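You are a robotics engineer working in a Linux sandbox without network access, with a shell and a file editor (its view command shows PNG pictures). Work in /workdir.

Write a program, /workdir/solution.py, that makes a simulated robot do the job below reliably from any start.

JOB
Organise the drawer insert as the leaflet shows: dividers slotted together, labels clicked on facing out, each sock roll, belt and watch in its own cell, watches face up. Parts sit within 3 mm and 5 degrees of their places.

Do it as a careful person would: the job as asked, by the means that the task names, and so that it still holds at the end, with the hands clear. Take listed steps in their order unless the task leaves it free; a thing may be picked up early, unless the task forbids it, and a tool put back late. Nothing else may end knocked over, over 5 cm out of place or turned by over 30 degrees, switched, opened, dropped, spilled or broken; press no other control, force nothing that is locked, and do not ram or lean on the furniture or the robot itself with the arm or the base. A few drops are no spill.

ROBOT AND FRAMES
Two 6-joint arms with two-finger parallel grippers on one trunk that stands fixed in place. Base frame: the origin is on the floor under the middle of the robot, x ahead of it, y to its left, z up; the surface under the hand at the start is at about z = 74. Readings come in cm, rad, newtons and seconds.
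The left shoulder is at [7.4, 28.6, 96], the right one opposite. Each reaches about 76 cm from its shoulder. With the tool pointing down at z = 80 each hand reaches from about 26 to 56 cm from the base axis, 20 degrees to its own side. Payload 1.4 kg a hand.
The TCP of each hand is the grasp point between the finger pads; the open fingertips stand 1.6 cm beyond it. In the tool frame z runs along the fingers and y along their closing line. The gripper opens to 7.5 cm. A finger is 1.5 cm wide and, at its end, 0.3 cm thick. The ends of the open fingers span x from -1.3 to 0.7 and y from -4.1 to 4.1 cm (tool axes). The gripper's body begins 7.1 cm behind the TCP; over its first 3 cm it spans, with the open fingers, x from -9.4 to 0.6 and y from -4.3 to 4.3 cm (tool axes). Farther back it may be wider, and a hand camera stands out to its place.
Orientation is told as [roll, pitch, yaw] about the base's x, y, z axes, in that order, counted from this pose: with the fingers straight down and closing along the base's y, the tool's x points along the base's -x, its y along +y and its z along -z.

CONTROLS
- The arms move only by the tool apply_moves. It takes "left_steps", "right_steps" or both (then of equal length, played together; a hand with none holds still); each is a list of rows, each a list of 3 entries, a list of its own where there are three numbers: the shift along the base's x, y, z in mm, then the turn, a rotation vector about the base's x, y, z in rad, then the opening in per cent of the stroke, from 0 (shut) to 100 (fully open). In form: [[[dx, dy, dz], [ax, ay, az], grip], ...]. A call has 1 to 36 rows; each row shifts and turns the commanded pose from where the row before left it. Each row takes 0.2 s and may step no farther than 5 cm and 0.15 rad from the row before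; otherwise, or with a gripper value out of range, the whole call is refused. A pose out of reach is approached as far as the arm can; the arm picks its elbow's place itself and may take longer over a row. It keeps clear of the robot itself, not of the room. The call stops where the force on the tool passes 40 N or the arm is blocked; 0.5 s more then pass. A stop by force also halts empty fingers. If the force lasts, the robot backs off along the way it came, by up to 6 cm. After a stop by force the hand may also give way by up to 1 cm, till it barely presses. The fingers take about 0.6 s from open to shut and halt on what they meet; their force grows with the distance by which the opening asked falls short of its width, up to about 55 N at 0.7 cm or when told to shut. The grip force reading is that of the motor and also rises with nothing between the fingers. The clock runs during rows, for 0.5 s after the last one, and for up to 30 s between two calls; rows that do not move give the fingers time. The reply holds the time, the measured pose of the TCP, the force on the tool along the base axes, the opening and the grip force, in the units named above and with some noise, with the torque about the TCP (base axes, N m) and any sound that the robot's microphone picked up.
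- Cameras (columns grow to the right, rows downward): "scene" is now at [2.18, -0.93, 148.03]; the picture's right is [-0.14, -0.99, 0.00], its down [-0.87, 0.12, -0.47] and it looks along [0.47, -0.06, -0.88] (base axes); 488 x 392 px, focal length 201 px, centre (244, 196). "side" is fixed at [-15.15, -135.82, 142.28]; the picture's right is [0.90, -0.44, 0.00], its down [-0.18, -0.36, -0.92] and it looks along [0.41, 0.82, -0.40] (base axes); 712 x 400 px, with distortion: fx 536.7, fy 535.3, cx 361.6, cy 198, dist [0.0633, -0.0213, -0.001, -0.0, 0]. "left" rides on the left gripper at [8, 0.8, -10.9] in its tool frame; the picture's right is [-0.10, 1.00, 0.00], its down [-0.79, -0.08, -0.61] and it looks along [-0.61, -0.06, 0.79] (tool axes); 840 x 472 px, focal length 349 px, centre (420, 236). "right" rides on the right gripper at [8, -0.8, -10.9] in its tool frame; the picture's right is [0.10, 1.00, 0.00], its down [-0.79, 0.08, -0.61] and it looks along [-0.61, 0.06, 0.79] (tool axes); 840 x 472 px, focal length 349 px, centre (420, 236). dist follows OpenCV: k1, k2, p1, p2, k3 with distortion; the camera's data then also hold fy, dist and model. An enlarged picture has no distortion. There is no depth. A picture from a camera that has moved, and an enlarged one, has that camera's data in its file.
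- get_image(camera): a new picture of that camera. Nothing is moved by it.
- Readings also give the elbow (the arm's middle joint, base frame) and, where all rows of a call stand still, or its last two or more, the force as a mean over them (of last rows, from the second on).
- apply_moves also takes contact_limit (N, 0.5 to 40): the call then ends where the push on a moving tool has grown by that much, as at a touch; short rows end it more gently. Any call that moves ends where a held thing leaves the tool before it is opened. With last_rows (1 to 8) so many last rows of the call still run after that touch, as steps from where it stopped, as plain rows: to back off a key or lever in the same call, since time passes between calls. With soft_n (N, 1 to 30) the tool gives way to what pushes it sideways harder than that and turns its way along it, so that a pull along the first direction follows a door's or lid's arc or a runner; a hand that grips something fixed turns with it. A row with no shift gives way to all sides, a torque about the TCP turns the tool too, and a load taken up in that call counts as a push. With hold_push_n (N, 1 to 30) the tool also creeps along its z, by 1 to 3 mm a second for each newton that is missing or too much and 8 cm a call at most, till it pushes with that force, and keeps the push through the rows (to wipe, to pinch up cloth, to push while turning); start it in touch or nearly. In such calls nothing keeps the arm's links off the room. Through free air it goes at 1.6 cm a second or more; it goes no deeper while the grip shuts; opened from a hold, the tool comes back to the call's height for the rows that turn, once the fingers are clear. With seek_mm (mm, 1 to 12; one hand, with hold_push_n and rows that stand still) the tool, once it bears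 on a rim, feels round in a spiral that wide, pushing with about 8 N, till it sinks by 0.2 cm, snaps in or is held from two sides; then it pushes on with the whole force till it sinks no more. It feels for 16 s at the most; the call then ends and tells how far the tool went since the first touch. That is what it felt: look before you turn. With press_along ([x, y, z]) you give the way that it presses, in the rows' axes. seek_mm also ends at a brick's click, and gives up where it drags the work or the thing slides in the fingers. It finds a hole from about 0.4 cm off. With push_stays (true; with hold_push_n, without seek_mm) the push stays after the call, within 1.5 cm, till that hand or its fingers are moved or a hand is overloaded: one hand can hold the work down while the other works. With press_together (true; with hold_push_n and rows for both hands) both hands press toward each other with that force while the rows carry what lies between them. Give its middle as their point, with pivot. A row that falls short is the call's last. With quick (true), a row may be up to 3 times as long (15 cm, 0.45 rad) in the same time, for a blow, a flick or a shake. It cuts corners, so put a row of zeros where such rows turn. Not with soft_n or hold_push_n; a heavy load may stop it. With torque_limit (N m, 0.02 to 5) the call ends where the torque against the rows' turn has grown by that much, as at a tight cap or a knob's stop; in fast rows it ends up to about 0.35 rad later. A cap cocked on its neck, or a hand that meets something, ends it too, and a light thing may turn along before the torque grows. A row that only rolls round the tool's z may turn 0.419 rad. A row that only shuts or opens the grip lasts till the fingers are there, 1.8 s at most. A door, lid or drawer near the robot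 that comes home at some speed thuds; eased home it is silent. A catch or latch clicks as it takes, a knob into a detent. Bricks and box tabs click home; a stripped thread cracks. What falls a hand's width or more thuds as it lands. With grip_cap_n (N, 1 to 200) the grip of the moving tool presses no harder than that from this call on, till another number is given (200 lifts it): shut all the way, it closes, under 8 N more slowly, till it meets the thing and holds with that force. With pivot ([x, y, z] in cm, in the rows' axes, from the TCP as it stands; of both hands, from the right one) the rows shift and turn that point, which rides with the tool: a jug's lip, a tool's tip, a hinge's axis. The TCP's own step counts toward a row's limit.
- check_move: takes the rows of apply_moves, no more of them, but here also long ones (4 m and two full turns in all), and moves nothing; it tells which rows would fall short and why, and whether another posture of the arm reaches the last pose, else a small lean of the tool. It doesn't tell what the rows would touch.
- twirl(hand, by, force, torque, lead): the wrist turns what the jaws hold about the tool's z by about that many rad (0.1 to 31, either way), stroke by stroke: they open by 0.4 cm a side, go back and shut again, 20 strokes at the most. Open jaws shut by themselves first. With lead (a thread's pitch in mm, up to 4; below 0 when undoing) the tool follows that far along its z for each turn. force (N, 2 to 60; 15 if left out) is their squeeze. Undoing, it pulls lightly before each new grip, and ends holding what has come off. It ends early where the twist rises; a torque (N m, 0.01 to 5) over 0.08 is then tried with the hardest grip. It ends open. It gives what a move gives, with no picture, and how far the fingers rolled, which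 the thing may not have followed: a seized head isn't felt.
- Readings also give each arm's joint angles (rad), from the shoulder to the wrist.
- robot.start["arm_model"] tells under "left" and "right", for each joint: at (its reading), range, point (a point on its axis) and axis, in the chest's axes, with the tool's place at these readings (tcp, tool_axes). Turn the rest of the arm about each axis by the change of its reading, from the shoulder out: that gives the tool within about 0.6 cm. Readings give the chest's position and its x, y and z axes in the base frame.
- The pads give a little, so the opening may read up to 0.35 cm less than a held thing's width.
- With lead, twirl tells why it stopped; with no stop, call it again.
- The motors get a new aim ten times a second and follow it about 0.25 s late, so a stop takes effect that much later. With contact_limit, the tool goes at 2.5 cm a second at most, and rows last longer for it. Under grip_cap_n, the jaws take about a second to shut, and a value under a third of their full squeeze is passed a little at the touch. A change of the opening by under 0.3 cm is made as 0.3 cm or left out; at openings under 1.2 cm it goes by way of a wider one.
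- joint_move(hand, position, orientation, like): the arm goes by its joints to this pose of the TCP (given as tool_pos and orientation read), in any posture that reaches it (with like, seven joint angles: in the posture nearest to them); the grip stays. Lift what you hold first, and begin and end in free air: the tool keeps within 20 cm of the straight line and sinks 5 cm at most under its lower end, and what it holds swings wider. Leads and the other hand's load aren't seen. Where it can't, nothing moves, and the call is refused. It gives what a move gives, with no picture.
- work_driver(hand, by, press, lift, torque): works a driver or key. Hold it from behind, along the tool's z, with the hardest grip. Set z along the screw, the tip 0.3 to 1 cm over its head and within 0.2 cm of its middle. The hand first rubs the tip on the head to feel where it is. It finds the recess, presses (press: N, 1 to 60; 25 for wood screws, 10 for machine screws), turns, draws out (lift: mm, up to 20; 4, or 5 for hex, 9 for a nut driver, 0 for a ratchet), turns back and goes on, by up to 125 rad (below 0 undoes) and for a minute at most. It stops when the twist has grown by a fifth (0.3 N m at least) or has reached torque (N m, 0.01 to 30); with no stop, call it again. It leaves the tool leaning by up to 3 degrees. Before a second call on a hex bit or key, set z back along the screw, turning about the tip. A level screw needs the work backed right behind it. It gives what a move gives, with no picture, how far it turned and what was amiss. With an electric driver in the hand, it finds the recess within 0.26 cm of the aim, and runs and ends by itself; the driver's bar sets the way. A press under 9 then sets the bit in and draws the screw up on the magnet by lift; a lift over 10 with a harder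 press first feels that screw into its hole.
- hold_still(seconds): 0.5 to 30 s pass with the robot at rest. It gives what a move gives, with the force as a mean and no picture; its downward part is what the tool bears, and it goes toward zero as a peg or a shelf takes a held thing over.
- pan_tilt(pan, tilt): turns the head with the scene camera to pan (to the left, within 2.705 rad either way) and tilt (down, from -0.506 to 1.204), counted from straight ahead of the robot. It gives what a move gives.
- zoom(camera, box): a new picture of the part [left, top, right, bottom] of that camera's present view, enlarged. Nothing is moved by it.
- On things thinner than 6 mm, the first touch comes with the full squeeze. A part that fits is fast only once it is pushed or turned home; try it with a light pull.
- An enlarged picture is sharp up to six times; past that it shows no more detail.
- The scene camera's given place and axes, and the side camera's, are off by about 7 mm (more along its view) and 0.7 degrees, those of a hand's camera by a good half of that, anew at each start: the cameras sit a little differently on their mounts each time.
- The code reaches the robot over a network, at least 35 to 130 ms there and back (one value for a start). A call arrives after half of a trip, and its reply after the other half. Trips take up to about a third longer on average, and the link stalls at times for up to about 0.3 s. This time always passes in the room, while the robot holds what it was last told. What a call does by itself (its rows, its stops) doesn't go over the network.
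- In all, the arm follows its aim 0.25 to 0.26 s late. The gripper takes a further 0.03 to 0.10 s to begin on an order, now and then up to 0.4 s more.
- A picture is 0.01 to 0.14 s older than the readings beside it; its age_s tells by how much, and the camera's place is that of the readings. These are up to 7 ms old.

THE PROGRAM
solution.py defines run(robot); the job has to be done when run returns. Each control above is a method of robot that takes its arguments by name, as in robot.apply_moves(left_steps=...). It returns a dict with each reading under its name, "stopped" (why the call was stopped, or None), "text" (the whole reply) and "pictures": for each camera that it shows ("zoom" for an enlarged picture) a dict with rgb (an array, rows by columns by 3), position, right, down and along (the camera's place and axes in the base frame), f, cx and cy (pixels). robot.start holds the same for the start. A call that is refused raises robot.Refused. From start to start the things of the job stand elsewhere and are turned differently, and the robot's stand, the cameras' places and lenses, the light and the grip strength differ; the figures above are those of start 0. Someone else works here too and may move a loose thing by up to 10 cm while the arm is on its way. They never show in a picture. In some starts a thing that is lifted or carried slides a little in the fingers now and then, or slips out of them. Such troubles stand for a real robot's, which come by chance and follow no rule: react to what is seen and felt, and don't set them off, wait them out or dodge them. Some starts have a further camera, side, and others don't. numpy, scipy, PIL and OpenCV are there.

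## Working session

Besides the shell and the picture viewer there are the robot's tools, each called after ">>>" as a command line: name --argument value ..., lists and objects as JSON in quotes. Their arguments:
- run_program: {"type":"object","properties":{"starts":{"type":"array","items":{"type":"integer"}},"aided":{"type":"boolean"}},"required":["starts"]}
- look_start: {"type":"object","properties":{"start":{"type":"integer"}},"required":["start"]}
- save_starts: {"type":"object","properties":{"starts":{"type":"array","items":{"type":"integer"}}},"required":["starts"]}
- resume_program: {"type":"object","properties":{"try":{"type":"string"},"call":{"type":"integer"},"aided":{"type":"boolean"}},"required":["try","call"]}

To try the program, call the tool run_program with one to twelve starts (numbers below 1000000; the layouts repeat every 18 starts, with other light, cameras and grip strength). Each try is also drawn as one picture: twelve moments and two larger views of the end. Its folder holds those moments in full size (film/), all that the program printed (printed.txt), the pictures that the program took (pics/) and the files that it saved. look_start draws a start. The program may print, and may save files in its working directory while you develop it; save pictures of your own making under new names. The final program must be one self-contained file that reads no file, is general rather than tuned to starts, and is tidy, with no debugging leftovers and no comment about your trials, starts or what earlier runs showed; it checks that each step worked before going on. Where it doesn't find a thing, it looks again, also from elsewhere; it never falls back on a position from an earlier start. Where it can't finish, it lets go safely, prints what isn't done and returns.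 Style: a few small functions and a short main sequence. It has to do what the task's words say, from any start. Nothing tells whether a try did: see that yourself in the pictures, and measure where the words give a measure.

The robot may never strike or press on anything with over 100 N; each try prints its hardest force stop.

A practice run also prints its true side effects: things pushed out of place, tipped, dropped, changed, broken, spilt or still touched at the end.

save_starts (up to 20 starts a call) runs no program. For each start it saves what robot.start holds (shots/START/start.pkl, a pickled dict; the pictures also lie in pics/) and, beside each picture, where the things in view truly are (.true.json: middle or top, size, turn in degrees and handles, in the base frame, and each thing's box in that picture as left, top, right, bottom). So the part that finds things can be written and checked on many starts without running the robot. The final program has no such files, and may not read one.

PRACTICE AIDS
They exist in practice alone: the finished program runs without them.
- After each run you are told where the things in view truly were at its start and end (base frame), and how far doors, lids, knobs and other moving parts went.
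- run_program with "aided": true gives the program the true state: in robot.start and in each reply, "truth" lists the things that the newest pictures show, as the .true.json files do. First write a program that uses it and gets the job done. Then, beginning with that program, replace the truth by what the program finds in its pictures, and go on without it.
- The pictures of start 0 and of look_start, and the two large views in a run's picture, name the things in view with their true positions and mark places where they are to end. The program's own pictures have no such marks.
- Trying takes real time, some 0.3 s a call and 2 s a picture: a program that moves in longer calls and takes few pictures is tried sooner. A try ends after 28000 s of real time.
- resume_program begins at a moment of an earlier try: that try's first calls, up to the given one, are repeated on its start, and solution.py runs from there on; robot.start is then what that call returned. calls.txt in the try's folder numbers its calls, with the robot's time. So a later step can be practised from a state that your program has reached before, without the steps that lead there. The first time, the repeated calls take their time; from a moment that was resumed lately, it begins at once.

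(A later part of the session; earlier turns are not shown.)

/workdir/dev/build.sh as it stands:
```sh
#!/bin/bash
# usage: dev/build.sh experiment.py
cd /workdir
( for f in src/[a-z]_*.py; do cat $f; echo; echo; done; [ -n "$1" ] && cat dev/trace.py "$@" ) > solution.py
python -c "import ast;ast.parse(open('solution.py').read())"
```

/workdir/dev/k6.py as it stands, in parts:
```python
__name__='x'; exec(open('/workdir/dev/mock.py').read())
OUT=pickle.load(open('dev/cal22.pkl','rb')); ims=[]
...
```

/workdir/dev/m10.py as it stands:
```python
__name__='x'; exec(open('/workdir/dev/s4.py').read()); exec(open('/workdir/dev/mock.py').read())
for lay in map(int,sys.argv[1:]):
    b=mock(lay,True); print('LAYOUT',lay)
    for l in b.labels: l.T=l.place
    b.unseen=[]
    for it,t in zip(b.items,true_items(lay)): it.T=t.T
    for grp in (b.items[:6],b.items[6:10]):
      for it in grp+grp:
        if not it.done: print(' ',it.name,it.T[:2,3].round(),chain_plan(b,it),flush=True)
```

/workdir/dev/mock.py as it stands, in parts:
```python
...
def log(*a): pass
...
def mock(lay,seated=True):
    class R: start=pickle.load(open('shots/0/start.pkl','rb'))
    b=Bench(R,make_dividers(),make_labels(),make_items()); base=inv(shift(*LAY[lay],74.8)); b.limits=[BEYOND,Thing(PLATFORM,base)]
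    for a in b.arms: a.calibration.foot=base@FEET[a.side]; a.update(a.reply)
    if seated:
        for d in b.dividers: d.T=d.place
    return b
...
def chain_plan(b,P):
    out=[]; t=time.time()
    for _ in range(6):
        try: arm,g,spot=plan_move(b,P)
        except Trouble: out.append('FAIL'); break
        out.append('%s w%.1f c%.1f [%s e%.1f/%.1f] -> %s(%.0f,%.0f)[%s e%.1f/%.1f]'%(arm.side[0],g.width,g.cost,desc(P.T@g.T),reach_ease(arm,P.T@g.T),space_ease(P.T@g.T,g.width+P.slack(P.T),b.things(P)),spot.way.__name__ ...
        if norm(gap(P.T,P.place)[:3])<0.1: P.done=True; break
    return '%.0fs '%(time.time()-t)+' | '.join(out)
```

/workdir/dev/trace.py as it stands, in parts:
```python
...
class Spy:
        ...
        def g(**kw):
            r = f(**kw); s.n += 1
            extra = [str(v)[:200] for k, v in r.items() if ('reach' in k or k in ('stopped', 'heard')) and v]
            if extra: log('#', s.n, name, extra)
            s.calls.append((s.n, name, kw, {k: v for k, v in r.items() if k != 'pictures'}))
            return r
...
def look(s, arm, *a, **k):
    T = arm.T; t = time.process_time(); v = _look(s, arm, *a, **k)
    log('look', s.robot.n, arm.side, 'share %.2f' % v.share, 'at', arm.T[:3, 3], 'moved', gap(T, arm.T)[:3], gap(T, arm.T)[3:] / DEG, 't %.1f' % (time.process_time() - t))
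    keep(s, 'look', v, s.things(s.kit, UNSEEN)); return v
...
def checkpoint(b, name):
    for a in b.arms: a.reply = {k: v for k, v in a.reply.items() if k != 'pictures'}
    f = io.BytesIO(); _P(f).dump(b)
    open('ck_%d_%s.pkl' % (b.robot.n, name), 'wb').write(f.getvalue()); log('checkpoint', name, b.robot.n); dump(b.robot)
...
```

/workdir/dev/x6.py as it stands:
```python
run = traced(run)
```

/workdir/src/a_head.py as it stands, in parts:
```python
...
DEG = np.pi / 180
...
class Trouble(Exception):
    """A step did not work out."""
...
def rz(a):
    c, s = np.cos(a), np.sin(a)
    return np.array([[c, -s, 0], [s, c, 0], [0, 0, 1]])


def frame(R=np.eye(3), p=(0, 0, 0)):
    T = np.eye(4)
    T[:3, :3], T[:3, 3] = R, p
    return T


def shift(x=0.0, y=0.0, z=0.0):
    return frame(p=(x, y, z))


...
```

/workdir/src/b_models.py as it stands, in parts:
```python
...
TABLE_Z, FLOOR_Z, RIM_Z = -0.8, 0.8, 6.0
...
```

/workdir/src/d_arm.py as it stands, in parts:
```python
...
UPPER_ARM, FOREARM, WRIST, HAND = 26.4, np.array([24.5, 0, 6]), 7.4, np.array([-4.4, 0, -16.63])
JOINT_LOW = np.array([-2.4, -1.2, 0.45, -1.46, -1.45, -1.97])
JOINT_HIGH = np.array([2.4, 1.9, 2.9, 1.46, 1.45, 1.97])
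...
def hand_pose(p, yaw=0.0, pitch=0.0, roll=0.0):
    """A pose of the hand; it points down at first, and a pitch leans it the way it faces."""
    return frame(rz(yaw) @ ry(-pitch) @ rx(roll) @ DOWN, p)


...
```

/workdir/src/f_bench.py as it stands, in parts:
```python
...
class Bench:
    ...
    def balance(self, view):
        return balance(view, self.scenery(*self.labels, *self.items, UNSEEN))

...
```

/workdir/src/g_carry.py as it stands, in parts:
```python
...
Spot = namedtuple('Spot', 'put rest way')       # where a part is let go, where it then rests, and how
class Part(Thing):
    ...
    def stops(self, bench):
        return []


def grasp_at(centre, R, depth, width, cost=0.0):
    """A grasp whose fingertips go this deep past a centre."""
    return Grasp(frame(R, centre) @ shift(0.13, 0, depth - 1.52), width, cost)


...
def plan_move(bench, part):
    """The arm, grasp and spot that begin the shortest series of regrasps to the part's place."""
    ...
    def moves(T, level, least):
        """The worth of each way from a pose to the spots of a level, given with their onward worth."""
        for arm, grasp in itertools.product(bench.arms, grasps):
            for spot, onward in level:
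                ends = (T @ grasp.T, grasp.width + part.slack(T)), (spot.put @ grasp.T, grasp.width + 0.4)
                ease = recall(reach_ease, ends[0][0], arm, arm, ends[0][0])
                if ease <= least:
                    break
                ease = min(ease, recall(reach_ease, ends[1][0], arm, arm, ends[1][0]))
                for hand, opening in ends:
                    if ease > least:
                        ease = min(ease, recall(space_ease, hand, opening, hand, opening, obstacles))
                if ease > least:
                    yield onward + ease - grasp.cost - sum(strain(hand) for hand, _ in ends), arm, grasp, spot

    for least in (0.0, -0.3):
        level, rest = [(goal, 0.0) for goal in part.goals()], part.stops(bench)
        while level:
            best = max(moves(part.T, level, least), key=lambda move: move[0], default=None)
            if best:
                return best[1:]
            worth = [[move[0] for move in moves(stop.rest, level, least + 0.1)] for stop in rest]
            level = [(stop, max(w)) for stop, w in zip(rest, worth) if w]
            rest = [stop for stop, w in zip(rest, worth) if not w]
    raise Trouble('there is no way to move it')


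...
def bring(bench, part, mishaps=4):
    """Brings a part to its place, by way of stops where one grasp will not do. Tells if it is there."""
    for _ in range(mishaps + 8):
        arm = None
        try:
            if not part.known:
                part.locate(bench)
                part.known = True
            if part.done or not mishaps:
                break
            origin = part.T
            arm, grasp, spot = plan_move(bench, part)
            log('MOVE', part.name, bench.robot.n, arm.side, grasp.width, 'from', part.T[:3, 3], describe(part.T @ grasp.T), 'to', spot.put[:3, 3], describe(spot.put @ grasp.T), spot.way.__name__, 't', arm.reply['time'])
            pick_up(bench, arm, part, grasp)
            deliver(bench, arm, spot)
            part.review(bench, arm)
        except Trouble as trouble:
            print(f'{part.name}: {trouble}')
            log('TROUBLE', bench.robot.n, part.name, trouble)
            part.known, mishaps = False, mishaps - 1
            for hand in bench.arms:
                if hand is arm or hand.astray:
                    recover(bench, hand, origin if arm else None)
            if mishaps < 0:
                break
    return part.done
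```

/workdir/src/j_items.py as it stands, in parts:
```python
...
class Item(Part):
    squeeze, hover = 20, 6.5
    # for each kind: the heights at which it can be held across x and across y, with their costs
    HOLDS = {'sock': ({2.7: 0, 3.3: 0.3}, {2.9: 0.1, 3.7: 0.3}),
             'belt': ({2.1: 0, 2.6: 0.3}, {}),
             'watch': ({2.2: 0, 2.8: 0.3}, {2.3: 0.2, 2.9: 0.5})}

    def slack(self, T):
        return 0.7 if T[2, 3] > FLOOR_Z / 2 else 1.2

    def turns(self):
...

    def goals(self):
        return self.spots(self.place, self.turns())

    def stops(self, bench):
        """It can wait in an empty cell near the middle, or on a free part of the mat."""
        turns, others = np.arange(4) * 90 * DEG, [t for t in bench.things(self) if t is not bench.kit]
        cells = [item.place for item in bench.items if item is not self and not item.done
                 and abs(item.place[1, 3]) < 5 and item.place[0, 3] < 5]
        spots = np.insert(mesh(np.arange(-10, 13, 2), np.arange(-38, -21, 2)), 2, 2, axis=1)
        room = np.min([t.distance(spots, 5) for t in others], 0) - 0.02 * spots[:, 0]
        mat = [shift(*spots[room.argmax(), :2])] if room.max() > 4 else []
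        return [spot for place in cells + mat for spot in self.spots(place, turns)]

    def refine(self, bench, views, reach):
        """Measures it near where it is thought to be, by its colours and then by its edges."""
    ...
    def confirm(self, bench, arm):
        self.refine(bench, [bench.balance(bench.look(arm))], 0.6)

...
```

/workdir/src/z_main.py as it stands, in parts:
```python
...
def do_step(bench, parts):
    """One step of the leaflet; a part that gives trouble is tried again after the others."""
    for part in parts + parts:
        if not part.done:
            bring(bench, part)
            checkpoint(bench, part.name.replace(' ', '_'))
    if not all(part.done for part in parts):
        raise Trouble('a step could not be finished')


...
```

View /workdir/dev/t.png

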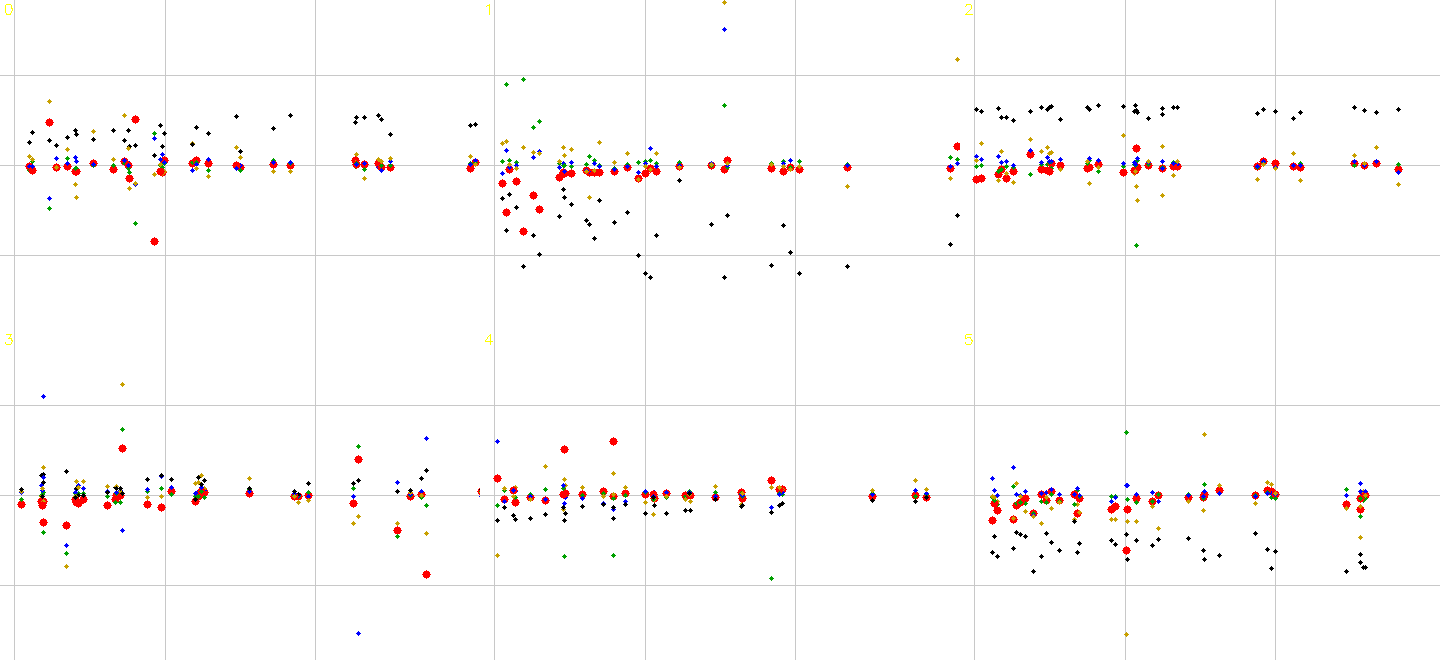

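```bash
cd /workdir; python - <<'E'
p='src/d_arm.py'; s=open(p).read()
s=s.replace("JOINT_LOW = np.array([-2.4, -1.2, 0.45,","JOINT_LOW = np.array([-2.4, -1.2, 0.58,")
open(p,'w').write(s)
p='src/j_items.py'; s=open(p).read()
a=s.index("    # for each kind:"); b=s.index("    def goals(self):")
s=s[:a]+'''    ROUND, ACROSS, ENDS = np.arange(0, 360, 15), (90, 270), (0, 180)
    # for each kind: the yaws of a hold, its width, and its heights with their costs
    HOLDS = {'sock': [(ACROSS, 4.9, {2.7: 0, 3.3: 0.4}), (ENDS, 5.6, {2.9: 0.1, 3.6: 0.4, 4.1: 0.8})],
             'belt': [(ROUND, 5.7, {2.1: 0, 2.6: 0.4})],
             'watch': [(ACROSS, 4.45, {2.2: 0, 2.8: 0.4}), (ENDS, 5.25, {2.3: 0.2, 2.9: 0.6}),
                       (ROUND, 3.6, {4.6: LAST_RESORT})]}

    def slack(self, T):
        return 0.6 if T[2, 3] > FLOOR_Z / 2 else 1.2

    def turns(self):
        """The yaws in which it looks the same."""
        return np.array(self.ROUND if 'belt' in self.name else self.ENDS) * DEG

    def grasps(self):
        return [grasp_at((0, 0, height), hand_pose(0, yaw * DEG, lean * DEG)[:3, :3], 0.7, width, cost)
                for yaws, width, heights in self.HOLDS[self.name.split()[1]]
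                for height, cost in heights.items() for yaw in yaws
                for lean in (-25, -12, 0, 10, 20, 28, 35, 41, 46)]

    def spots(self, place, turns, drops):
        return [Spot(shift(z=drop) @ place @ frame(rz(yaw)), place @ frame(rz(yaw)), set_down)
                for yaw in turns for drop in drops]

'''+s[b:]
s=s.replace("return self.spots(self.place, self.turns())","return self.spots(self.place, self.turns(), (0.15, 0.6, 1.1))")
s=s.replace("for spot in self.spots(place, turns)]","for spot in self.spots(place, turns, (0.15,))]")
s=s.replace("self.refine(bench, [bench.balance(bench.look(arm))], 0.6)","self.refine(bench, [bench.balance(bench.look(arm))], 1.2)")
open(p,'w').write(s)
p='src/g_carry.py'; s=open(p).read()
s=s.replace("and how\n","and how\nLAST_RESORT = 2.0                               # the cost of a grasp that is only taken at need\n",1)
s=s.replace("for arm, grasp in itertools.product(bench.arms, grasps):","for arm, grasp in itertools.product(bench.arms, [g for g in grasps if g.cost < LAST_RESORT or least < 0]):")
s=s.replace("level, rest = [(goal, 0.0) for goal in part.goals()], part.stops(bench)","level, rest = [(goal, goal.rest[2, 3] - goal.put[2, 3]) for goal in part.goals()], part.stops(bench)")
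open(p,'w').write(s)
E
(timeout 560 python dev/m10.py 0 1 2 3 4 5 6 7 8 > /tmp/a.txt & timeout 560 python dev/m10.py 9 10 11 12 13 14 15 16 17 > /tmp/b.txt; wait); sed -i 's/x/x/' /tmp/a.txt; cat /tmp/a.txt /tmp/b.txt | grep -E "LAYOUT|FAIL|/-0|e-0|\|.*\||c2"; grep -A11 -E "LAYOUT (0|15)$" /tmp/a.txt /tmp/b.txt -h
```

```text
LAYOUT 0
LAYOUT 1
LAYOUT 2
LAYOUT 3
LAYOUT 4
LAYOUT 5
LAYOUT 6
LAYOUT 7
LAYOUT 8
LAYOUT 9
LAYOUT 10
LAYOUT 11
LAYOUT 12
LAYOUT 13
LAYOUT 14
LAYOUT 15
  black belt [ 16. -43.] 5s r w5.7 c0.4 [yaw -39 lean 35 e-0.1/1.0] -> set_(8,-4)[yaw 45 lean 35 e-0.1/0.5]
  gold watch [ 18. -16.] 0s r w3.6 c2.0 [yaw 29 lean 46 e0.4/0.7] -> set_(8,-11)[yaw -0 lean 46 e1.0/0.8]
LAYOUT 16
LAYOUT 17
LAYOUT 0
  white sock [  6. -22.] 0s r w4.9 c0.0 [yaw 84 lean 20 e1.0/1.0] -> set_(8,11)[yaw 90 lean 20 e0.6/0.6]
  grey sock [-11. -31.] 0s r w4.9 c0.0 [yaw -90 lean 10 e0.7/1.0] -> set_(0,11)[yaw 90 lean 10 e1.0/1.0]
  black sock [  6. -40.] 0s r w4.9 c0.0 [yaw -84 lean 0 e1.0/1.0] -> set_(-8,11)[yaw 90 lean 0 e0.8/0.9]
  pink sock [ -2. -22.] 0s r w4.9 c0.0 [yaw 84 lean 10 e1.0/1.0] -> set_(8,4)[yaw 90 lean 10 e1.0/0.9]
  teal sock [ 15. -27.] 0s r w4.9 c0.0 [yaw -53 lean 20 e1.0/1.0] -> set_(0,4)[yaw 90 lean 20 e1.0/1.0]
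  red sock [ -2. -42.] 1s r w4.9 c0.0 [yaw -98 lean 20 e1.0/1.0] -> set_(-8,4)[yaw 90 lean 20 e1.0/0.4]
  black belt [ 15. -40.] 3s r w5.7 c0.4 [yaw 90 lean 0 e0.5/1.0] -> set_(8,-4)[yaw 90 lean 0 e0.9/0.3]
  brown belt [-11. -22.] 4s r w5.7 c0.4 [yaw -100 lean 0 e0.4/1.0] -> set_(0,-4)[yaw 90 lean 0 e1.0/0.1]
  cream belt [ -2. -31.] 4s r w5.7 c0.4 [yaw -110 lean 10 e0.7/1.0] -> set_(-8,-4)[yaw 45 lean 10 e1.0/0.4]
  gold watch [ 18. -50.] 0s r w4.5 c0.4 [yaw -21 lean 28 e1.0/1.0] -> set_(8,-11)[yaw 90 lean 28 e1.0/1.0]
LAYOUT 1
--
LAYOUT 15
  white sock [  6. -22.] 1s r w4.9 c0.0 [yaw 84 lean 28 e0.5/1.0] -> set_(-8,4)[yaw -0 lean 28 e1.0/0.3] | l w5.6 c0.8 [yaw -90 lean 20 e1.0/0.4] -> set_(8,11)[yaw -0 lean 20 e0.4/0.2]
  grey sock [-11. -31.] 3s r w4.9 c0.0 [yaw 90 lean 28 e1.0/1.0] -> set_(-8,4)[yaw 90 lean 28 e1.0/0.4] | l w4.9 c0.0 [yaw -90 lean 0 e1.0/0.6] -> set_(0,11)[yaw -90 lean 0 e0.7/1.0]
  black sock [  6. -40.] 0s r w4.9 c0.4 [yaw -84 lean 41 e0.5/1.0] -> set_(-8,11)[yaw 90 lean 41 e0.9/0.4]
  pink sock [ -2. -22.] 0s l w5.6 c0.8 [yaw -6 lean 46 e0.0/0.4] -> set_(8,4)[yaw -0 lean 46 e1.0/0.0]
  teal sock [ 14. -34.] 0s r w5.6 c0.8 [yaw 2 lean 41 e1.0/0.9] -> set_(0,4)[yaw -0 lean 41 e0.6/0.0]
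  red sock [ -2. -40.] 0s r w4.9 c0.0 [yaw -84 lean 28 e1.0/1.0] -> set_(-8,4)[yaw 90 lean 28 e1.0/0.4]
  black belt [ 16. -43.] 5s r w5.7 c0.4 [yaw -39 lean 35 e-0.1/1.0] -> set_(8,-4)[yaw 45 lean 35 e-0.1/0.5]
  brown belt [-11. -24.] 2s l w5.7 c0.4 [yaw -61 lean 28 e0.5/0.7] -> set_(0,-4)[yaw -45 lean 28 e1.0/0.3]
  cream belt [ -2. -31.] 3s r w5.7 c0.4 [yaw -95 lean 10 e0.5/1.0] -> set_(-8,-4)[yaw 45 lean 10 e1.0/0.4]
  gold watch [ 18. -16.] 0s r w3.6 c2.0 [yaw 29 lean 46 e0.4/0.7] -> set_(8,-11)[yaw -0 lean 46 e1.0/0.8]
LAYOUT 16
```

```bash
cd /workdir; python - <<'E'
p='src/g_carry.py'; s=open(p).read()
s=s.replace("    raise Trouble('there is no way to move it')\n","    return None, None, None\n")
s=s.replace("""            arm, grasp, spot = plan_move(bench, part)
""","""            arm, grasp, spot = plan_move(bench, part)
            if not arm:
                log('NO PLAN', part.name, part.T)
                break
""")
open(p,'w').write(s)
p='src/z_main.py'; s=open(p).read()
s=s.replace("""    for part in parts + parts:
        if not part.done:
            bring(bench, part)
            checkpoint(bench, part.name.replace(' ', '_'))
""","""    for attempt in range(3):
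        for part in [part for part in parts if not part.done]:
            part.known = part.known and not attempt
            bring(bench, part)
            checkpoint(bench, part.name.replace(' ', '_'))
""")
open(p,'w').write(s)
p='dev/mock.py'; s=open(p).read()
s=s.replace("""        try: arm,g,spot=plan_move(b,P)
        except Trouble: out.append('FAIL'); break
""","""        arm,g,spot=plan_move(b,P)
        if not arm: out.append('FAIL'); break
""")
open(p,'w').write(s)
E
dev/build.sh dev/x6.py
```

```text
(no output)
```

>>> run_program --starts '[18,21,22,25,29,33]'

```text
start 18: the program ran to its end; ended at 196 s after 111 calls; force stops 0; side effects: none; picture: runs/023_start18/film.png
truly, at the start (base frame, cm): drawer insert middle [35.5, -4.0, 78.0], turned -90.0 degrees; long divider middle [37.5, 16.5, 76.8], turned 0.0 degrees; long divider middle [37.5, 20.3, 76.8], turned 0.0 degrees; short divider middle [37.5, 24.1, 76.8], turned 0.0 degrees; short divider middle [37.5, 27.9, 76.8], turned 0.0 degrees; short divider middle [37.5, 31.7, 76.8], turned 0.0 degrees; sock roll middle [41.9, -26.0, 77.2], turned -96.0 degrees; sock roll middle [24.5, -34.8, 77.2], turned -90.0 degrees; sock roll middle [41.9, -43.6, 77.2], turned -84.0 degrees; sock roll middle [33.2, -26.0, 77.2], turned -96.0 degrees; sock roll middle [50.6, -30.6, 77.2], turned 127.0 degrees; sock roll middle [33.8, -45.8, 77.2], turned -98.0 degrees; coiled belt middle [50.6, -43.6, 76.3], turned -90.0 degrees; coiled belt middle [24.5, -26.0, 76.3], turned 20.0 degrees; coiled belt middle [33.2, -34.8, 76.3], turned 130.0 degrees; padded watch middle [53.0, -53.6, 76.2], turned 159.0 degrees
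truly, at the end (base frame, cm): drawer insert middle [35.5, -4.0, 78.0], turned -90.0 degrees; long divider middle [37.5, 16.5, 76.8], turned 0.0 degrees; long divider middle [37.5, 20.3, 76.8], turned 0.0 degrees; short divider middle [37.5, 24.1, 76.8], turned 0.0 degrees; short divider middle [37.5, 27.9, 76.8], turned 0.0 degrees; short divider middle [37.5, 31.7, 76.8], turned 0.0 degrees; sock roll middle [41.9, -26.0, 77.2], turned -96.0 degrees; sock roll middle [24.5, -34.8, 77.2], turned -90.0 degrees; sock roll middle [41.9, -43.6, 77.2], turned -84.0 degrees; sock roll middle [33.2, -26.0, 77.2], turned -96.0 degrees; sock roll middle [50.6, -30.6, 77.2], turned 127.0 degrees; sock roll middle [33.8, -45.8, 77.2], turned -98.0 degrees; coiled belt middle [50.6, -43.6, 76.3], turned -90.0 degrees; coiled belt middle [24.5, -26.0, 76.3], turned 20.0 degrees; coiled belt middle [33.2, -34.8, 76.3], turned 130.0 degrees; padded watch middle [53.0, -53.6, 76.2], turned 159.0 degrees
back long divider: a pose is out of reach of the right arm
back long divider: a pose is out of reach of the right arm
back long divider: a pose is out of reach of the right arm
back long divider: a pose is out of reach of the right arm
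back long divider: a pose is out of reach of the right arm
front long divider: a pose is out of reach of the right arm
front long divider: a pose is out of reach of the right arm
front long divider: a pose is out of reach of the right arm
front long divider: a pose is out of reach of the right arm
front long divider: a pose is out of reach of the right arm
back long divider: a pose is out of reach of the right arm
back long divider: a pose is out of reach of the right arm
back long divider: a pose is out of reach of the right arm
back long divider: a pose is out of reach of the right arm
back long divider: a pose is out of reach of the right arm
front long divider: a pose is out of reach of the right arm
front long divider: a pose is out of reach of the right arm
front long divider: a pose is out of reach of the right arm
front long divider: a pose is out of reach of the right arm
front long divider: a pose is out of reach of the right arm
back long divider: a pose is out of reach of the right arm
back long divider: a pose is out of reach of the right arm
back long divider: a pose is out of reach of the right arm
back long divider: a pose is out of reach of the right arm
back long divider: a pose is out of reach of the right arm
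front long divider: a pose is out of reach of the right arm
front long divider: a pose is out of reach of the right arm
front long divider: a pose is out of reach of the right arm
front long divider: a pose is out of reach of the right arm
front long divider: a pose is out of reach of the right arm
Stopping: a step could not be finished
Not done: back long divider, front long divider, right short divider, middle short divider, left short divider, pink label, green label, yellow label, white sock, grey sock, black sock, pink sock, teal sock, red sock, black belt, brown belt, cream belt, gold watch, blue watch, red watch

start 21: the program ran to its end; ended at 3197 s after 1521 calls; force stops 0; side effects: none; picture: runs/023_start21/film.png
truly, at the start (base frame, cm): drawer insert middle [40.5, 6.0, 78.0], turned -90.0 degrees; long divider middle [42.5, 26.5, 76.8], turned 0.0 degrees; long divider middle [42.5, 30.3, 76.8], turned 0.0 degrees; short divider middle [42.5, 34.1, 76.8], turned 0.0 degrees; short divider middle [42.5, 37.9, 76.8], turned 0.0 degrees; short divider middle [42.5, 41.7, 76.8], turned 0.0 degrees; sock roll middle [46.9, -16.0, 77.2], turned -96.0 degrees; sock roll middle [29.5, -24.8, 77.2], turned -90.0 degrees; sock roll middle [46.9, -33.6, 77.2], turned -84.0 degrees; sock roll middle [38.2, -16.0, 77.2], turned -96.0 degrees; sock roll middle [57.2, -15.0, 77.2], turned 93.0 degrees; sock roll middle [35.3, -32.9, 77.2], turned -136.0 degrees; coiled belt middle [57.2, -30.1, 76.3], turned 128.0 degrees; coiled belt middle [29.5, -16.0, 76.3], turned 20.0 degrees; coiled belt middle [36.9, -24.4, 76.3], turned -96.0 degrees; padded watch middle [55.0, -43.7, 76.2], turned -172.0 degrees
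truly, at the end (base frame, cm): drawer insert middle [41.0, 7.0, 78.0], turned -89.0 degrees; long divider middle [44.9, 7.0, 77.6], turned -89.0 degrees; long divider middle [36.9, 6.9, 77.6], turned -89.0 degrees; short divider middle [41.1, -0.5, 77.6], turned 1.0 degrees; short divider middle [40.9, 7.0, 77.6], turned 1.0 degrees; short divider middle [40.8, 14.5, 77.6], turned 1.0 degrees; sock roll middle [49.0, 18.5, 78.0], turned -90.0 degrees; sock roll middle [29.5, -24.8, 77.2], turned -89.0 degrees; sock roll middle [32.8, 18.1, 78.0], turned 91.0 degrees; sock roll middle [47.9, 12.0, 78.3], turned -75.0 degrees; sock roll middle [40.6, 10.1, 78.0], turned 91.0 degrees; sock roll middle [32.9, 9.8, 78.0], turned -93.0 degrees; coiled belt middle [57.2, -30.1, 76.3], turned 128.0 degrees; coiled belt middle [29.5, -16.0, 76.3], turned 20.0 degrees; coiled belt middle [36.9, -24.4, 76.3], turned -96.0 degrees; padded watch middle [55.0, -43.7, 76.2], turned -172.0 degrees
white sock: no free way for the left arm; trying again
white sock: no free way for the left arm; trying again
white sock: no free way for the left arm; trying again
white sock: no free way for the left arm
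white sock: it is not where it was
white sock: it was not found
white sock: it was not found
white sock: it was not found
grey sock: it is not where it was
grey sock: it is not where it was
grey sock: it is not where it was
grey sock: it is not where it was
black sock: it is not where it was
pink sock: it has caught on something; trying again
pink sock: it has caught on something; trying again
teal sock: the fingers did not catch it
teal sock: it is not where it was
red sock: the fingers did not catch it
red sock: it has caught on something; trying again
red sock: a pose is out of reach of the right arm; trying again
red sock: a pose is out of reach of the right arm; trying again
red sock: a pose is out of reach of the right arm
red sock: it has caught on something; trying again
red sock: a pose is out of reach of the right arm; trying again
red sock: a pose is out of reach of the right arm; trying again
red sock: a pose is out of reach of the right arm
red sock: a pose is out of reach of the right arm; trying again
red sock: a pose is out of reach of the right arm; trying again
red sock: a pose is out of reach of the right arm; trying again
red sock: a pose is out of reach of the right arm
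white sock: it was not found
white sock: it was not found
white sock: it was not found
white sock: it was not found
white sock: it was not found
grey sock: it is not where it was
grey sock: it is not where it was
grey sock: it is not where it was
grey sock: it is not where it was
red sock: it has caught on something; trying again
red sock: it has caught on something; trying again
red sock: it has caught on something; trying again
white sock: it was not found
white sock: it was not found
white sock: it was not found
white sock: it was not found
white sock: it was not found
grey sock: it is not where it was
grey sock: it is not where it was
grey sock: it is not where it was
grey sock: it is not where it was
Stopping: a step could not be finished
Not done: white sock, grey sock, black belt, brown belt, cream belt, gold watch, blue watch, red watch

start 22: the program ran to its end; ended at 2159 s after 957 calls; force stops 0; side effects: none; picture: runs/023_start22/film.png
truly, at the start (base frame, cm): drawer insert middle [40.5, 6.0, 78.0], turned -90.0 degrees; long divider middle [42.5, 26.5, 76.8], turned 0.0 degrees; long divider middle [42.5, 30.3, 76.8], turned 0.0 degrees; short divider middle [42.5, 34.1, 76.8], turned 0.0 degrees; short divider middle [42.5, 37.9, 76.8], turned 0.0 degrees; short divider middle [42.5, 41.7, 76.8], turned 0.0 degrees; sock roll middle [46.9, -16.0, 77.2], turned -96.0 degrees; sock roll middle [29.5, -24.8, 77.2], turned -90.0 degrees; sock roll middle [46.9, -33.6, 77.2], turned -84.0 degrees; sock roll middle [39.9, -16.1, 77.2], turned 2.0 degrees; sock roll middle [55.1, -27.4, 77.2], turned -70.0 degrees; sock roll middle [38.0, -35.1, 77.2], turned -96.0 degrees; coiled belt middle [51.4, -43.6, 75.5], turned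 -136.0 degrees; coiled belt middle [29.5, -16.0, 76.3], turned 20.0 degrees; coiled belt middle [38.2, -24.8, 76.3], turned 130.0 degrees; padded watch middle [56.0, -18.5, 77.0], turned -48.0 degrees
truly, at the end (base frame, cm): drawer insert middle [40.5, 6.1, 78.0], turned -90.0 degrees; long divider middle [44.5, 6.1, 77.6], turned -90.0 degrees; long divider middle [36.5, 6.1, 77.6], turned -90.0 degrees; short divider middle [40.5, -1.4, 77.6], turned 0.0 degrees; short divider middle [40.5, 6.1, 77.6], turned 0.0 degrees; short divider middle [40.5, 13.5, 77.6], turned 0.0 degrees; sock roll middle [48.4, 17.4, 78.0], turned -88.0 degrees; sock roll middle [29.5, -24.8, 77.2], turned -90.0 degrees; sock roll middle [32.4, 17.3, 78.0], turned -90.0 degrees; sock roll middle [48.5, 9.9, 78.0], turned -90.0 degrees; sock roll middle [41.3, 9.8, 78.0], turned -93.0 degrees; sock roll middle [32.5, 9.9, 78.0], turned 90.0 degrees; coiled belt middle [51.4, -43.6, 75.5], turned -136.0 degrees; coiled belt middle [29.5, -16.0, 76.3], turned 20.0 degrees; coiled belt middle [38.2, -24.8, 76.3], turned 130.0 degrees; padded watch middle [56.0, -18.5, 77.0], turned -48.0 degrees
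white sock: it is not where it was
grey sock: it is not where it was
grey sock: it is not where it was
grey sock: it is not where it was
grey sock: it is not where it was
red sock: it is not where it was
grey sock: it is not where it was
grey sock: it is not where it was
grey sock: it is not where it was
grey sock: it is not where it was
grey sock: it is not where it was
grey sock: it is not where it was
grey sock: it is not where it was
grey sock: it is not where it was
Stopping: a step could not be finished
Not done: grey sock, black belt, brown belt, cream belt, gold watch, blue watch, red watch

start 25: the program ran to its end; ended at 182 s after 111 calls; force stops 0; side effects: none; picture: runs/023_start25/film.png
truly, at the start (base frame, cm): drawer insert middle [45.5, -4.0, 78.0], turned -90.0 degrees; long divider middle [47.5, 16.5, 76.8], turned 0.0 degrees; long divider middle [47.5, 20.3, 76.8], turned 0.0 degrees; short divider middle [47.5, 24.1, 76.8], turned 0.0 degrees; short divider middle [47.5, 27.9, 76.8], turned 0.0 degrees; short divider middle [47.5, 31.7, 76.8], turned 0.0 degrees; sock roll middle [51.9, -26.0, 77.2], turned -96.0 degrees; sock roll middle [31.8, -39.0, 77.2], turned -148.0 degrees; sock roll middle [51.9, -43.6, 77.2], turned -84.0 degrees; sock roll middle [43.2, -26.0, 77.2], turned -96.0 degrees; sock roll middle [60.6, -34.8, 77.2], turned -90.0 degrees; sock roll middle [42.3, -45.5, 77.2], turned 7.0 degrees; coiled belt middle [62.1, -46.1, 76.3], turned -130.0 degrees; coiled belt middle [32.0, -29.2, 76.3], turned 178.0 degrees; coiled belt middle [43.2, -34.8, 76.3], turned 130.0 degrees; padded watch middle [60.6, -26.0, 77.0], turned -90.0 degrees
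truly, at the end (base frame, cm): drawer insert middle [45.5, -4.0, 78.0], turned -90.0 degrees; long divider middle [47.5, 16.5, 76.8], turned 0.0 degrees; long divider middle [47.5, 20.3, 76.8], turned 0.0 degrees; short divider middle [47.5, 24.1, 76.8], turned 0.0 degrees; short divider middle [47.5, 27.9, 76.8], turned 0.0 degrees; short divider middle [47.5, 31.7, 76.8], turned 0.0 degrees; sock roll middle [51.9, -26.0, 77.2], turned -96.0 degrees; sock roll middle [31.8, -39.0, 77.2], turned -148.0 degrees; sock roll middle [51.9, -43.6, 77.2], turned -84.0 degrees; sock roll middle [43.2, -26.0, 77.2], turned -96.0 degrees; sock roll middle [60.6, -34.8, 77.2], turned -90.0 degrees; sock roll middle [42.3, -45.5, 77.2], turned 7.0 degrees; coiled belt middle [62.1, -46.1, 76.3], turned -130.0 degrees; coiled belt middle [32.0, -29.2, 76.3], turned 178.0 degrees; coiled belt middle [43.2, -34.8, 76.3], turned 130.0 degrees; padded watch middle [60.6, -26.0, 77.0], turned -90.0 degrees
back long divider: a pose is out of reach of the right arm
back long divider: a pose is out of reach of the right arm
back long divider: a pose is out of reach of the right arm
back long divider: a pose is out of reach of the right arm
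back long divider: a pose is out of reach of the right arm
front long divider: a pose is out of reach of the right arm
front long divider: a pose is out of reach of the right arm
front long divider: a pose is out of reach of the right arm
front long divider: a pose is out of reach of the right arm
front long divider: a pose is out of reach of the right arm
back long divider: a pose is out of reach of the right arm
back long divider: a pose is out of reach of the right arm
back long divider: a pose is out of reach of the right arm
back long divider: a pose is out of reach of the right arm
back long divider: a pose is out of reach of the right arm
front long divider: a pose is out of reach of the right arm
front long divider: a pose is out of reach of the right arm
front long divider: a pose is out of reach of the right arm
front long divider: a pose is out of reach of the right arm
front long divider: a pose is out of reach of the right arm
back long divider: a pose is out of reach of the right arm
back long divider: a pose is out of reach of the right arm
back long divider: a pose is out of reach of the right arm
back long divider: a pose is out of reach of the right arm
back long divider: a pose is out of reach of the right arm
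front long divider: a pose is out of reach of the right arm
front long divider: a pose is out of reach of the right arm
front long divider: a pose is out of reach of the right arm
front long divider: a pose is out of reach of the right arm
front long divider: a pose is out of reach of the right arm
Stopping: a step could not be finished
Not done: back long divider, front long divider, right short divider, middle short divider, left short divider, pink label, green label, yellow label, white sock, grey sock, black sock, pink sock, teal sock, red sock, black belt, brown belt, cream belt, gold watch, blue watch, red watch

start 29: the program ran to its end; ended at 4272 s after 1839 calls; force stops 3, the hardest at 67 N; side effects: none; picture: runs/023_start29/film.png
truly, at the start (base frame, cm): drawer insert middle [45.5, 6.0, 78.0], turned -90.0 degrees; long divider middle [47.5, 26.5, 76.8], turned 0.0 degrees; long divider middle [47.5, 30.3, 76.8], turned 0.0 degrees; short divider middle [47.5, 34.1, 76.8], turned 0.0 degrees; short divider middle [47.5, 37.9, 76.8], turned 0.0 degrees; short divider middle [47.5, 41.7, 76.8], turned 0.0 degrees; sock roll middle [51.9, -16.0, 77.2], turned -96.0 degrees; sock roll middle [34.5, -24.8, 77.2], turned -90.0 degrees; sock roll middle [51.9, -33.6, 77.2], turned -84.0 degrees; sock roll middle [43.2, -16.0, 77.2], turned -96.0 degrees; sock roll middle [59.5, -31.2, 77.2], turned -106.0 degrees; sock roll middle [43.2, -33.6, 77.2], turned -84.0 degrees; coiled belt middle [61.9, -42.4, 75.5], turned 108.0 degrees; coiled belt middle [34.5, -16.0, 76.3], turned 20.0 degrees; coiled belt middle [43.2, -24.8, 76.3], turned 130.0 degrees; padded watch middle [59.8, -18.8, 77.0], turned 14.0 degrees
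truly, at the end (base frame, cm): drawer insert middle [55.7, -12.8, 79.4], turned -19.0 degrees; long divider middle [57.0, -9.0, 79.5], turned -19.0 degrees; long divider middle [54.5, -16.5, 78.6], turned -19.0 degrees; short divider middle [62.8, -15.1, 79.0], turned 71.0 degrees; short divider middle [55.7, -12.7, 79.0], turned 71.0 degrees; short divider middle [48.6, -10.4, 79.0], turned 71.0 degrees; sock roll middle [65.4, -33.0, 77.1], turned -32.0 degrees; sock roll middle [46.7, -1.8, 80.7], turned 64.0 degrees; sock roll middle [42.4, -16.3, 78.6], turned -19.0 degrees; sock roll middle [54.4, -3.8, 80.3], turned -10.0 degrees; sock roll middle [65.6, -15.9, 79.4], turned -107.0 degrees; sock roll middle [49.3, -18.8, 78.5], turned 162.0 degrees; coiled belt middle [61.9, -42.4, 75.5], turned 108.0 degrees; coiled belt middle [31.4, -28.9, 76.3], turned 37.0 degrees; coiled belt middle [39.5, -28.2, 76.3], turned 149.0 degrees; padded watch middle [70.3, -1.7, 76.2], turned 82.0 degrees
white sock: it is not where it was
white sock: it is not where it was
white sock: it is not where it was
white sock: it is not where it was
grey sock: it is not where it was
grey sock: it is not where it was
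grey sock: it is not where it was
grey sock: it is not where it was
pink sock: a pose is out of reach of the left arm
pink sock: a pose is out of reach of the left arm
pink sock: a pose is out of reach of the left arm
teal sock: the fingers did not catch it
teal sock: the fingers did not catch it
teal sock: the right arm stopped: the grip is empty
teal sock: the fingers did not catch it
red sock: it is not where it was
white sock: the fingers did not catch it
white sock: a pose is out of reach of the right arm
white sock: the fingers did not catch it
white sock: a pose is out of reach of the right arm
grey sock: it is not where it was
grey sock: it is not where it was
grey sock: it is not where it was
grey sock: it is not where it was
teal sock: it has caught on something; trying again
teal sock: it has caught on something; trying again
teal sock: it has caught on something; trying again
teal sock: it has caught on something
teal sock: it has caught on something; trying again
teal sock: the right arm stopped: stopped in row 1 (right hand): the force on the tool passed its limit at 67 N (the readings are from after the stop); the commanded pose is now the measured one; trying again
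teal sock: the right arm stopped: stopped in row 2 (right hand): the force on the tool passed its limit at 67 N (the readings are from after the stop); the commanded pose is now the measured one; trying again
teal sock: it has caught on something
teal sock: it was not found
teal sock: it was not found
teal sock: it was not found
white sock: it was not found
white sock: a pose is out of reach of the right arm
white sock: it is not where it was
white sock: it is not where it was
grey sock: the right arm stopped: stopped in row 27 (right hand): the held thing left the tool; the commanded pose is now the measured one
teal sock: it was not found
teal sock: it was not found
teal sock: it was not found
teal sock: it was not found
teal sock: it was not found
Stopping: a step could not be finished
Not done: white sock, grey sock, teal sock, black belt, brown belt, cream belt, gold watch, blue watch, red watch

start 33: the program ran to its end; ended at 3579 s after 1450 calls; force stops 0; side effects: none; picture: runs/023_start33/film.png
truly, at the start (base frame, cm): drawer insert middle [50.5, 6.0, 78.0], turned -90.0 degrees; long divider middle [52.5, 26.5, 76.8], turned 0.0 degrees; long divider middle [52.5, 30.3, 76.8], turned 0.0 degrees; short divider middle [52.5, 34.1, 76.8], turned 0.0 degrees; short divider middle [52.5, 37.9, 76.8], turned 0.0 degrees; short divider middle [52.5, 41.7, 76.8], turned 0.0 degrees; sock roll middle [56.9, -16.0, 77.2], turned -96.0 degrees; sock roll middle [39.5, -24.8, 77.2], turned -90.0 degrees; sock roll middle [56.9, -33.6, 77.2], turned -84.0 degrees; sock roll middle [48.2, -16.0, 77.2], turned -96.0 degrees; sock roll middle [64.9, -27.8, 77.2], turned 92.0 degrees; sock roll middle [48.2, -33.6, 77.2], turned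 -84.0 degrees; coiled belt middle [66.1, -36.9, 76.3], turned -39.0 degrees; coiled belt middle [39.7, -17.6, 76.3], turned -1.0 degrees; coiled belt middle [48.2, -24.8, 76.3], turned 130.0 degrees; padded watch middle [68.4, -10.2, 77.0], turned 119.0 degrees
truly, at the end (base frame, cm): drawer insert middle [50.5, 6.0, 78.0], turned -90.0 degrees; long divider middle [54.5, 6.0, 77.6], turned -90.0 degrees; long divider middle [46.5, 6.0, 77.6], turned -90.0 degrees; short divider middle [50.4, -1.5, 77.6], turned 0.0 degrees; short divider middle [50.5, 6.0, 77.6], turned 0.0 degrees; short divider middle [50.4, 13.6, 77.6], turned 0.0 degrees; sock roll middle [56.9, -16.0, 77.2], turned -96.0 degrees; sock roll middle [39.5, -24.8, 77.2], turned -90.0 degrees; sock roll middle [56.9, -33.6, 77.2], turned -84.0 degrees; sock roll middle [48.2, -16.0, 77.2], turned -96.0 degrees; sock roll middle [64.9, -27.8, 77.2], turned 92.0 degrees; sock roll middle [48.2, -33.6, 77.2], turned -84.0 degrees; coiled belt middle [66.1, -36.9, 76.3], turned -39.0 degrees; coiled belt middle [39.7, -17.6, 76.3], turned -1.0 degrees; coiled belt middle [48.2, -24.8, 76.3], turned 130.0 degrees; padded watch middle [68.4, -10.2, 77.0], turned 119.0 degrees
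back long divider: it does not go down its slots; trying again
pink label: it was not found
pink label: it is not where it was
pink label: it is not where it was
pink label: it is not where it was
yellow label: it was not found
yellow label: it was not found
yellow label: it was not found
yellow label: it was not found
yellow label: it was not found
pink label: it is not where it was
pink label: it is not where it was
pink label: it is not where it was
pink label: it is not where it was
yellow label: it was not found
yellow label: it was not found
yellow label: it was not found
yellow label: it was not found
yellow label: it was not found
pink label: it is not where it was
yellow label: it was not found
yellow label: it was not found
yellow label: it was not found
yellow label: it was not found
yellow label: it was not found
Stopping: a step could not be finished
Not done: yellow label, white sock, grey sock, black sock, pink sock, teal sock, red sock, black belt, brown belt, cream belt, gold watch, blue watch, red watch
```

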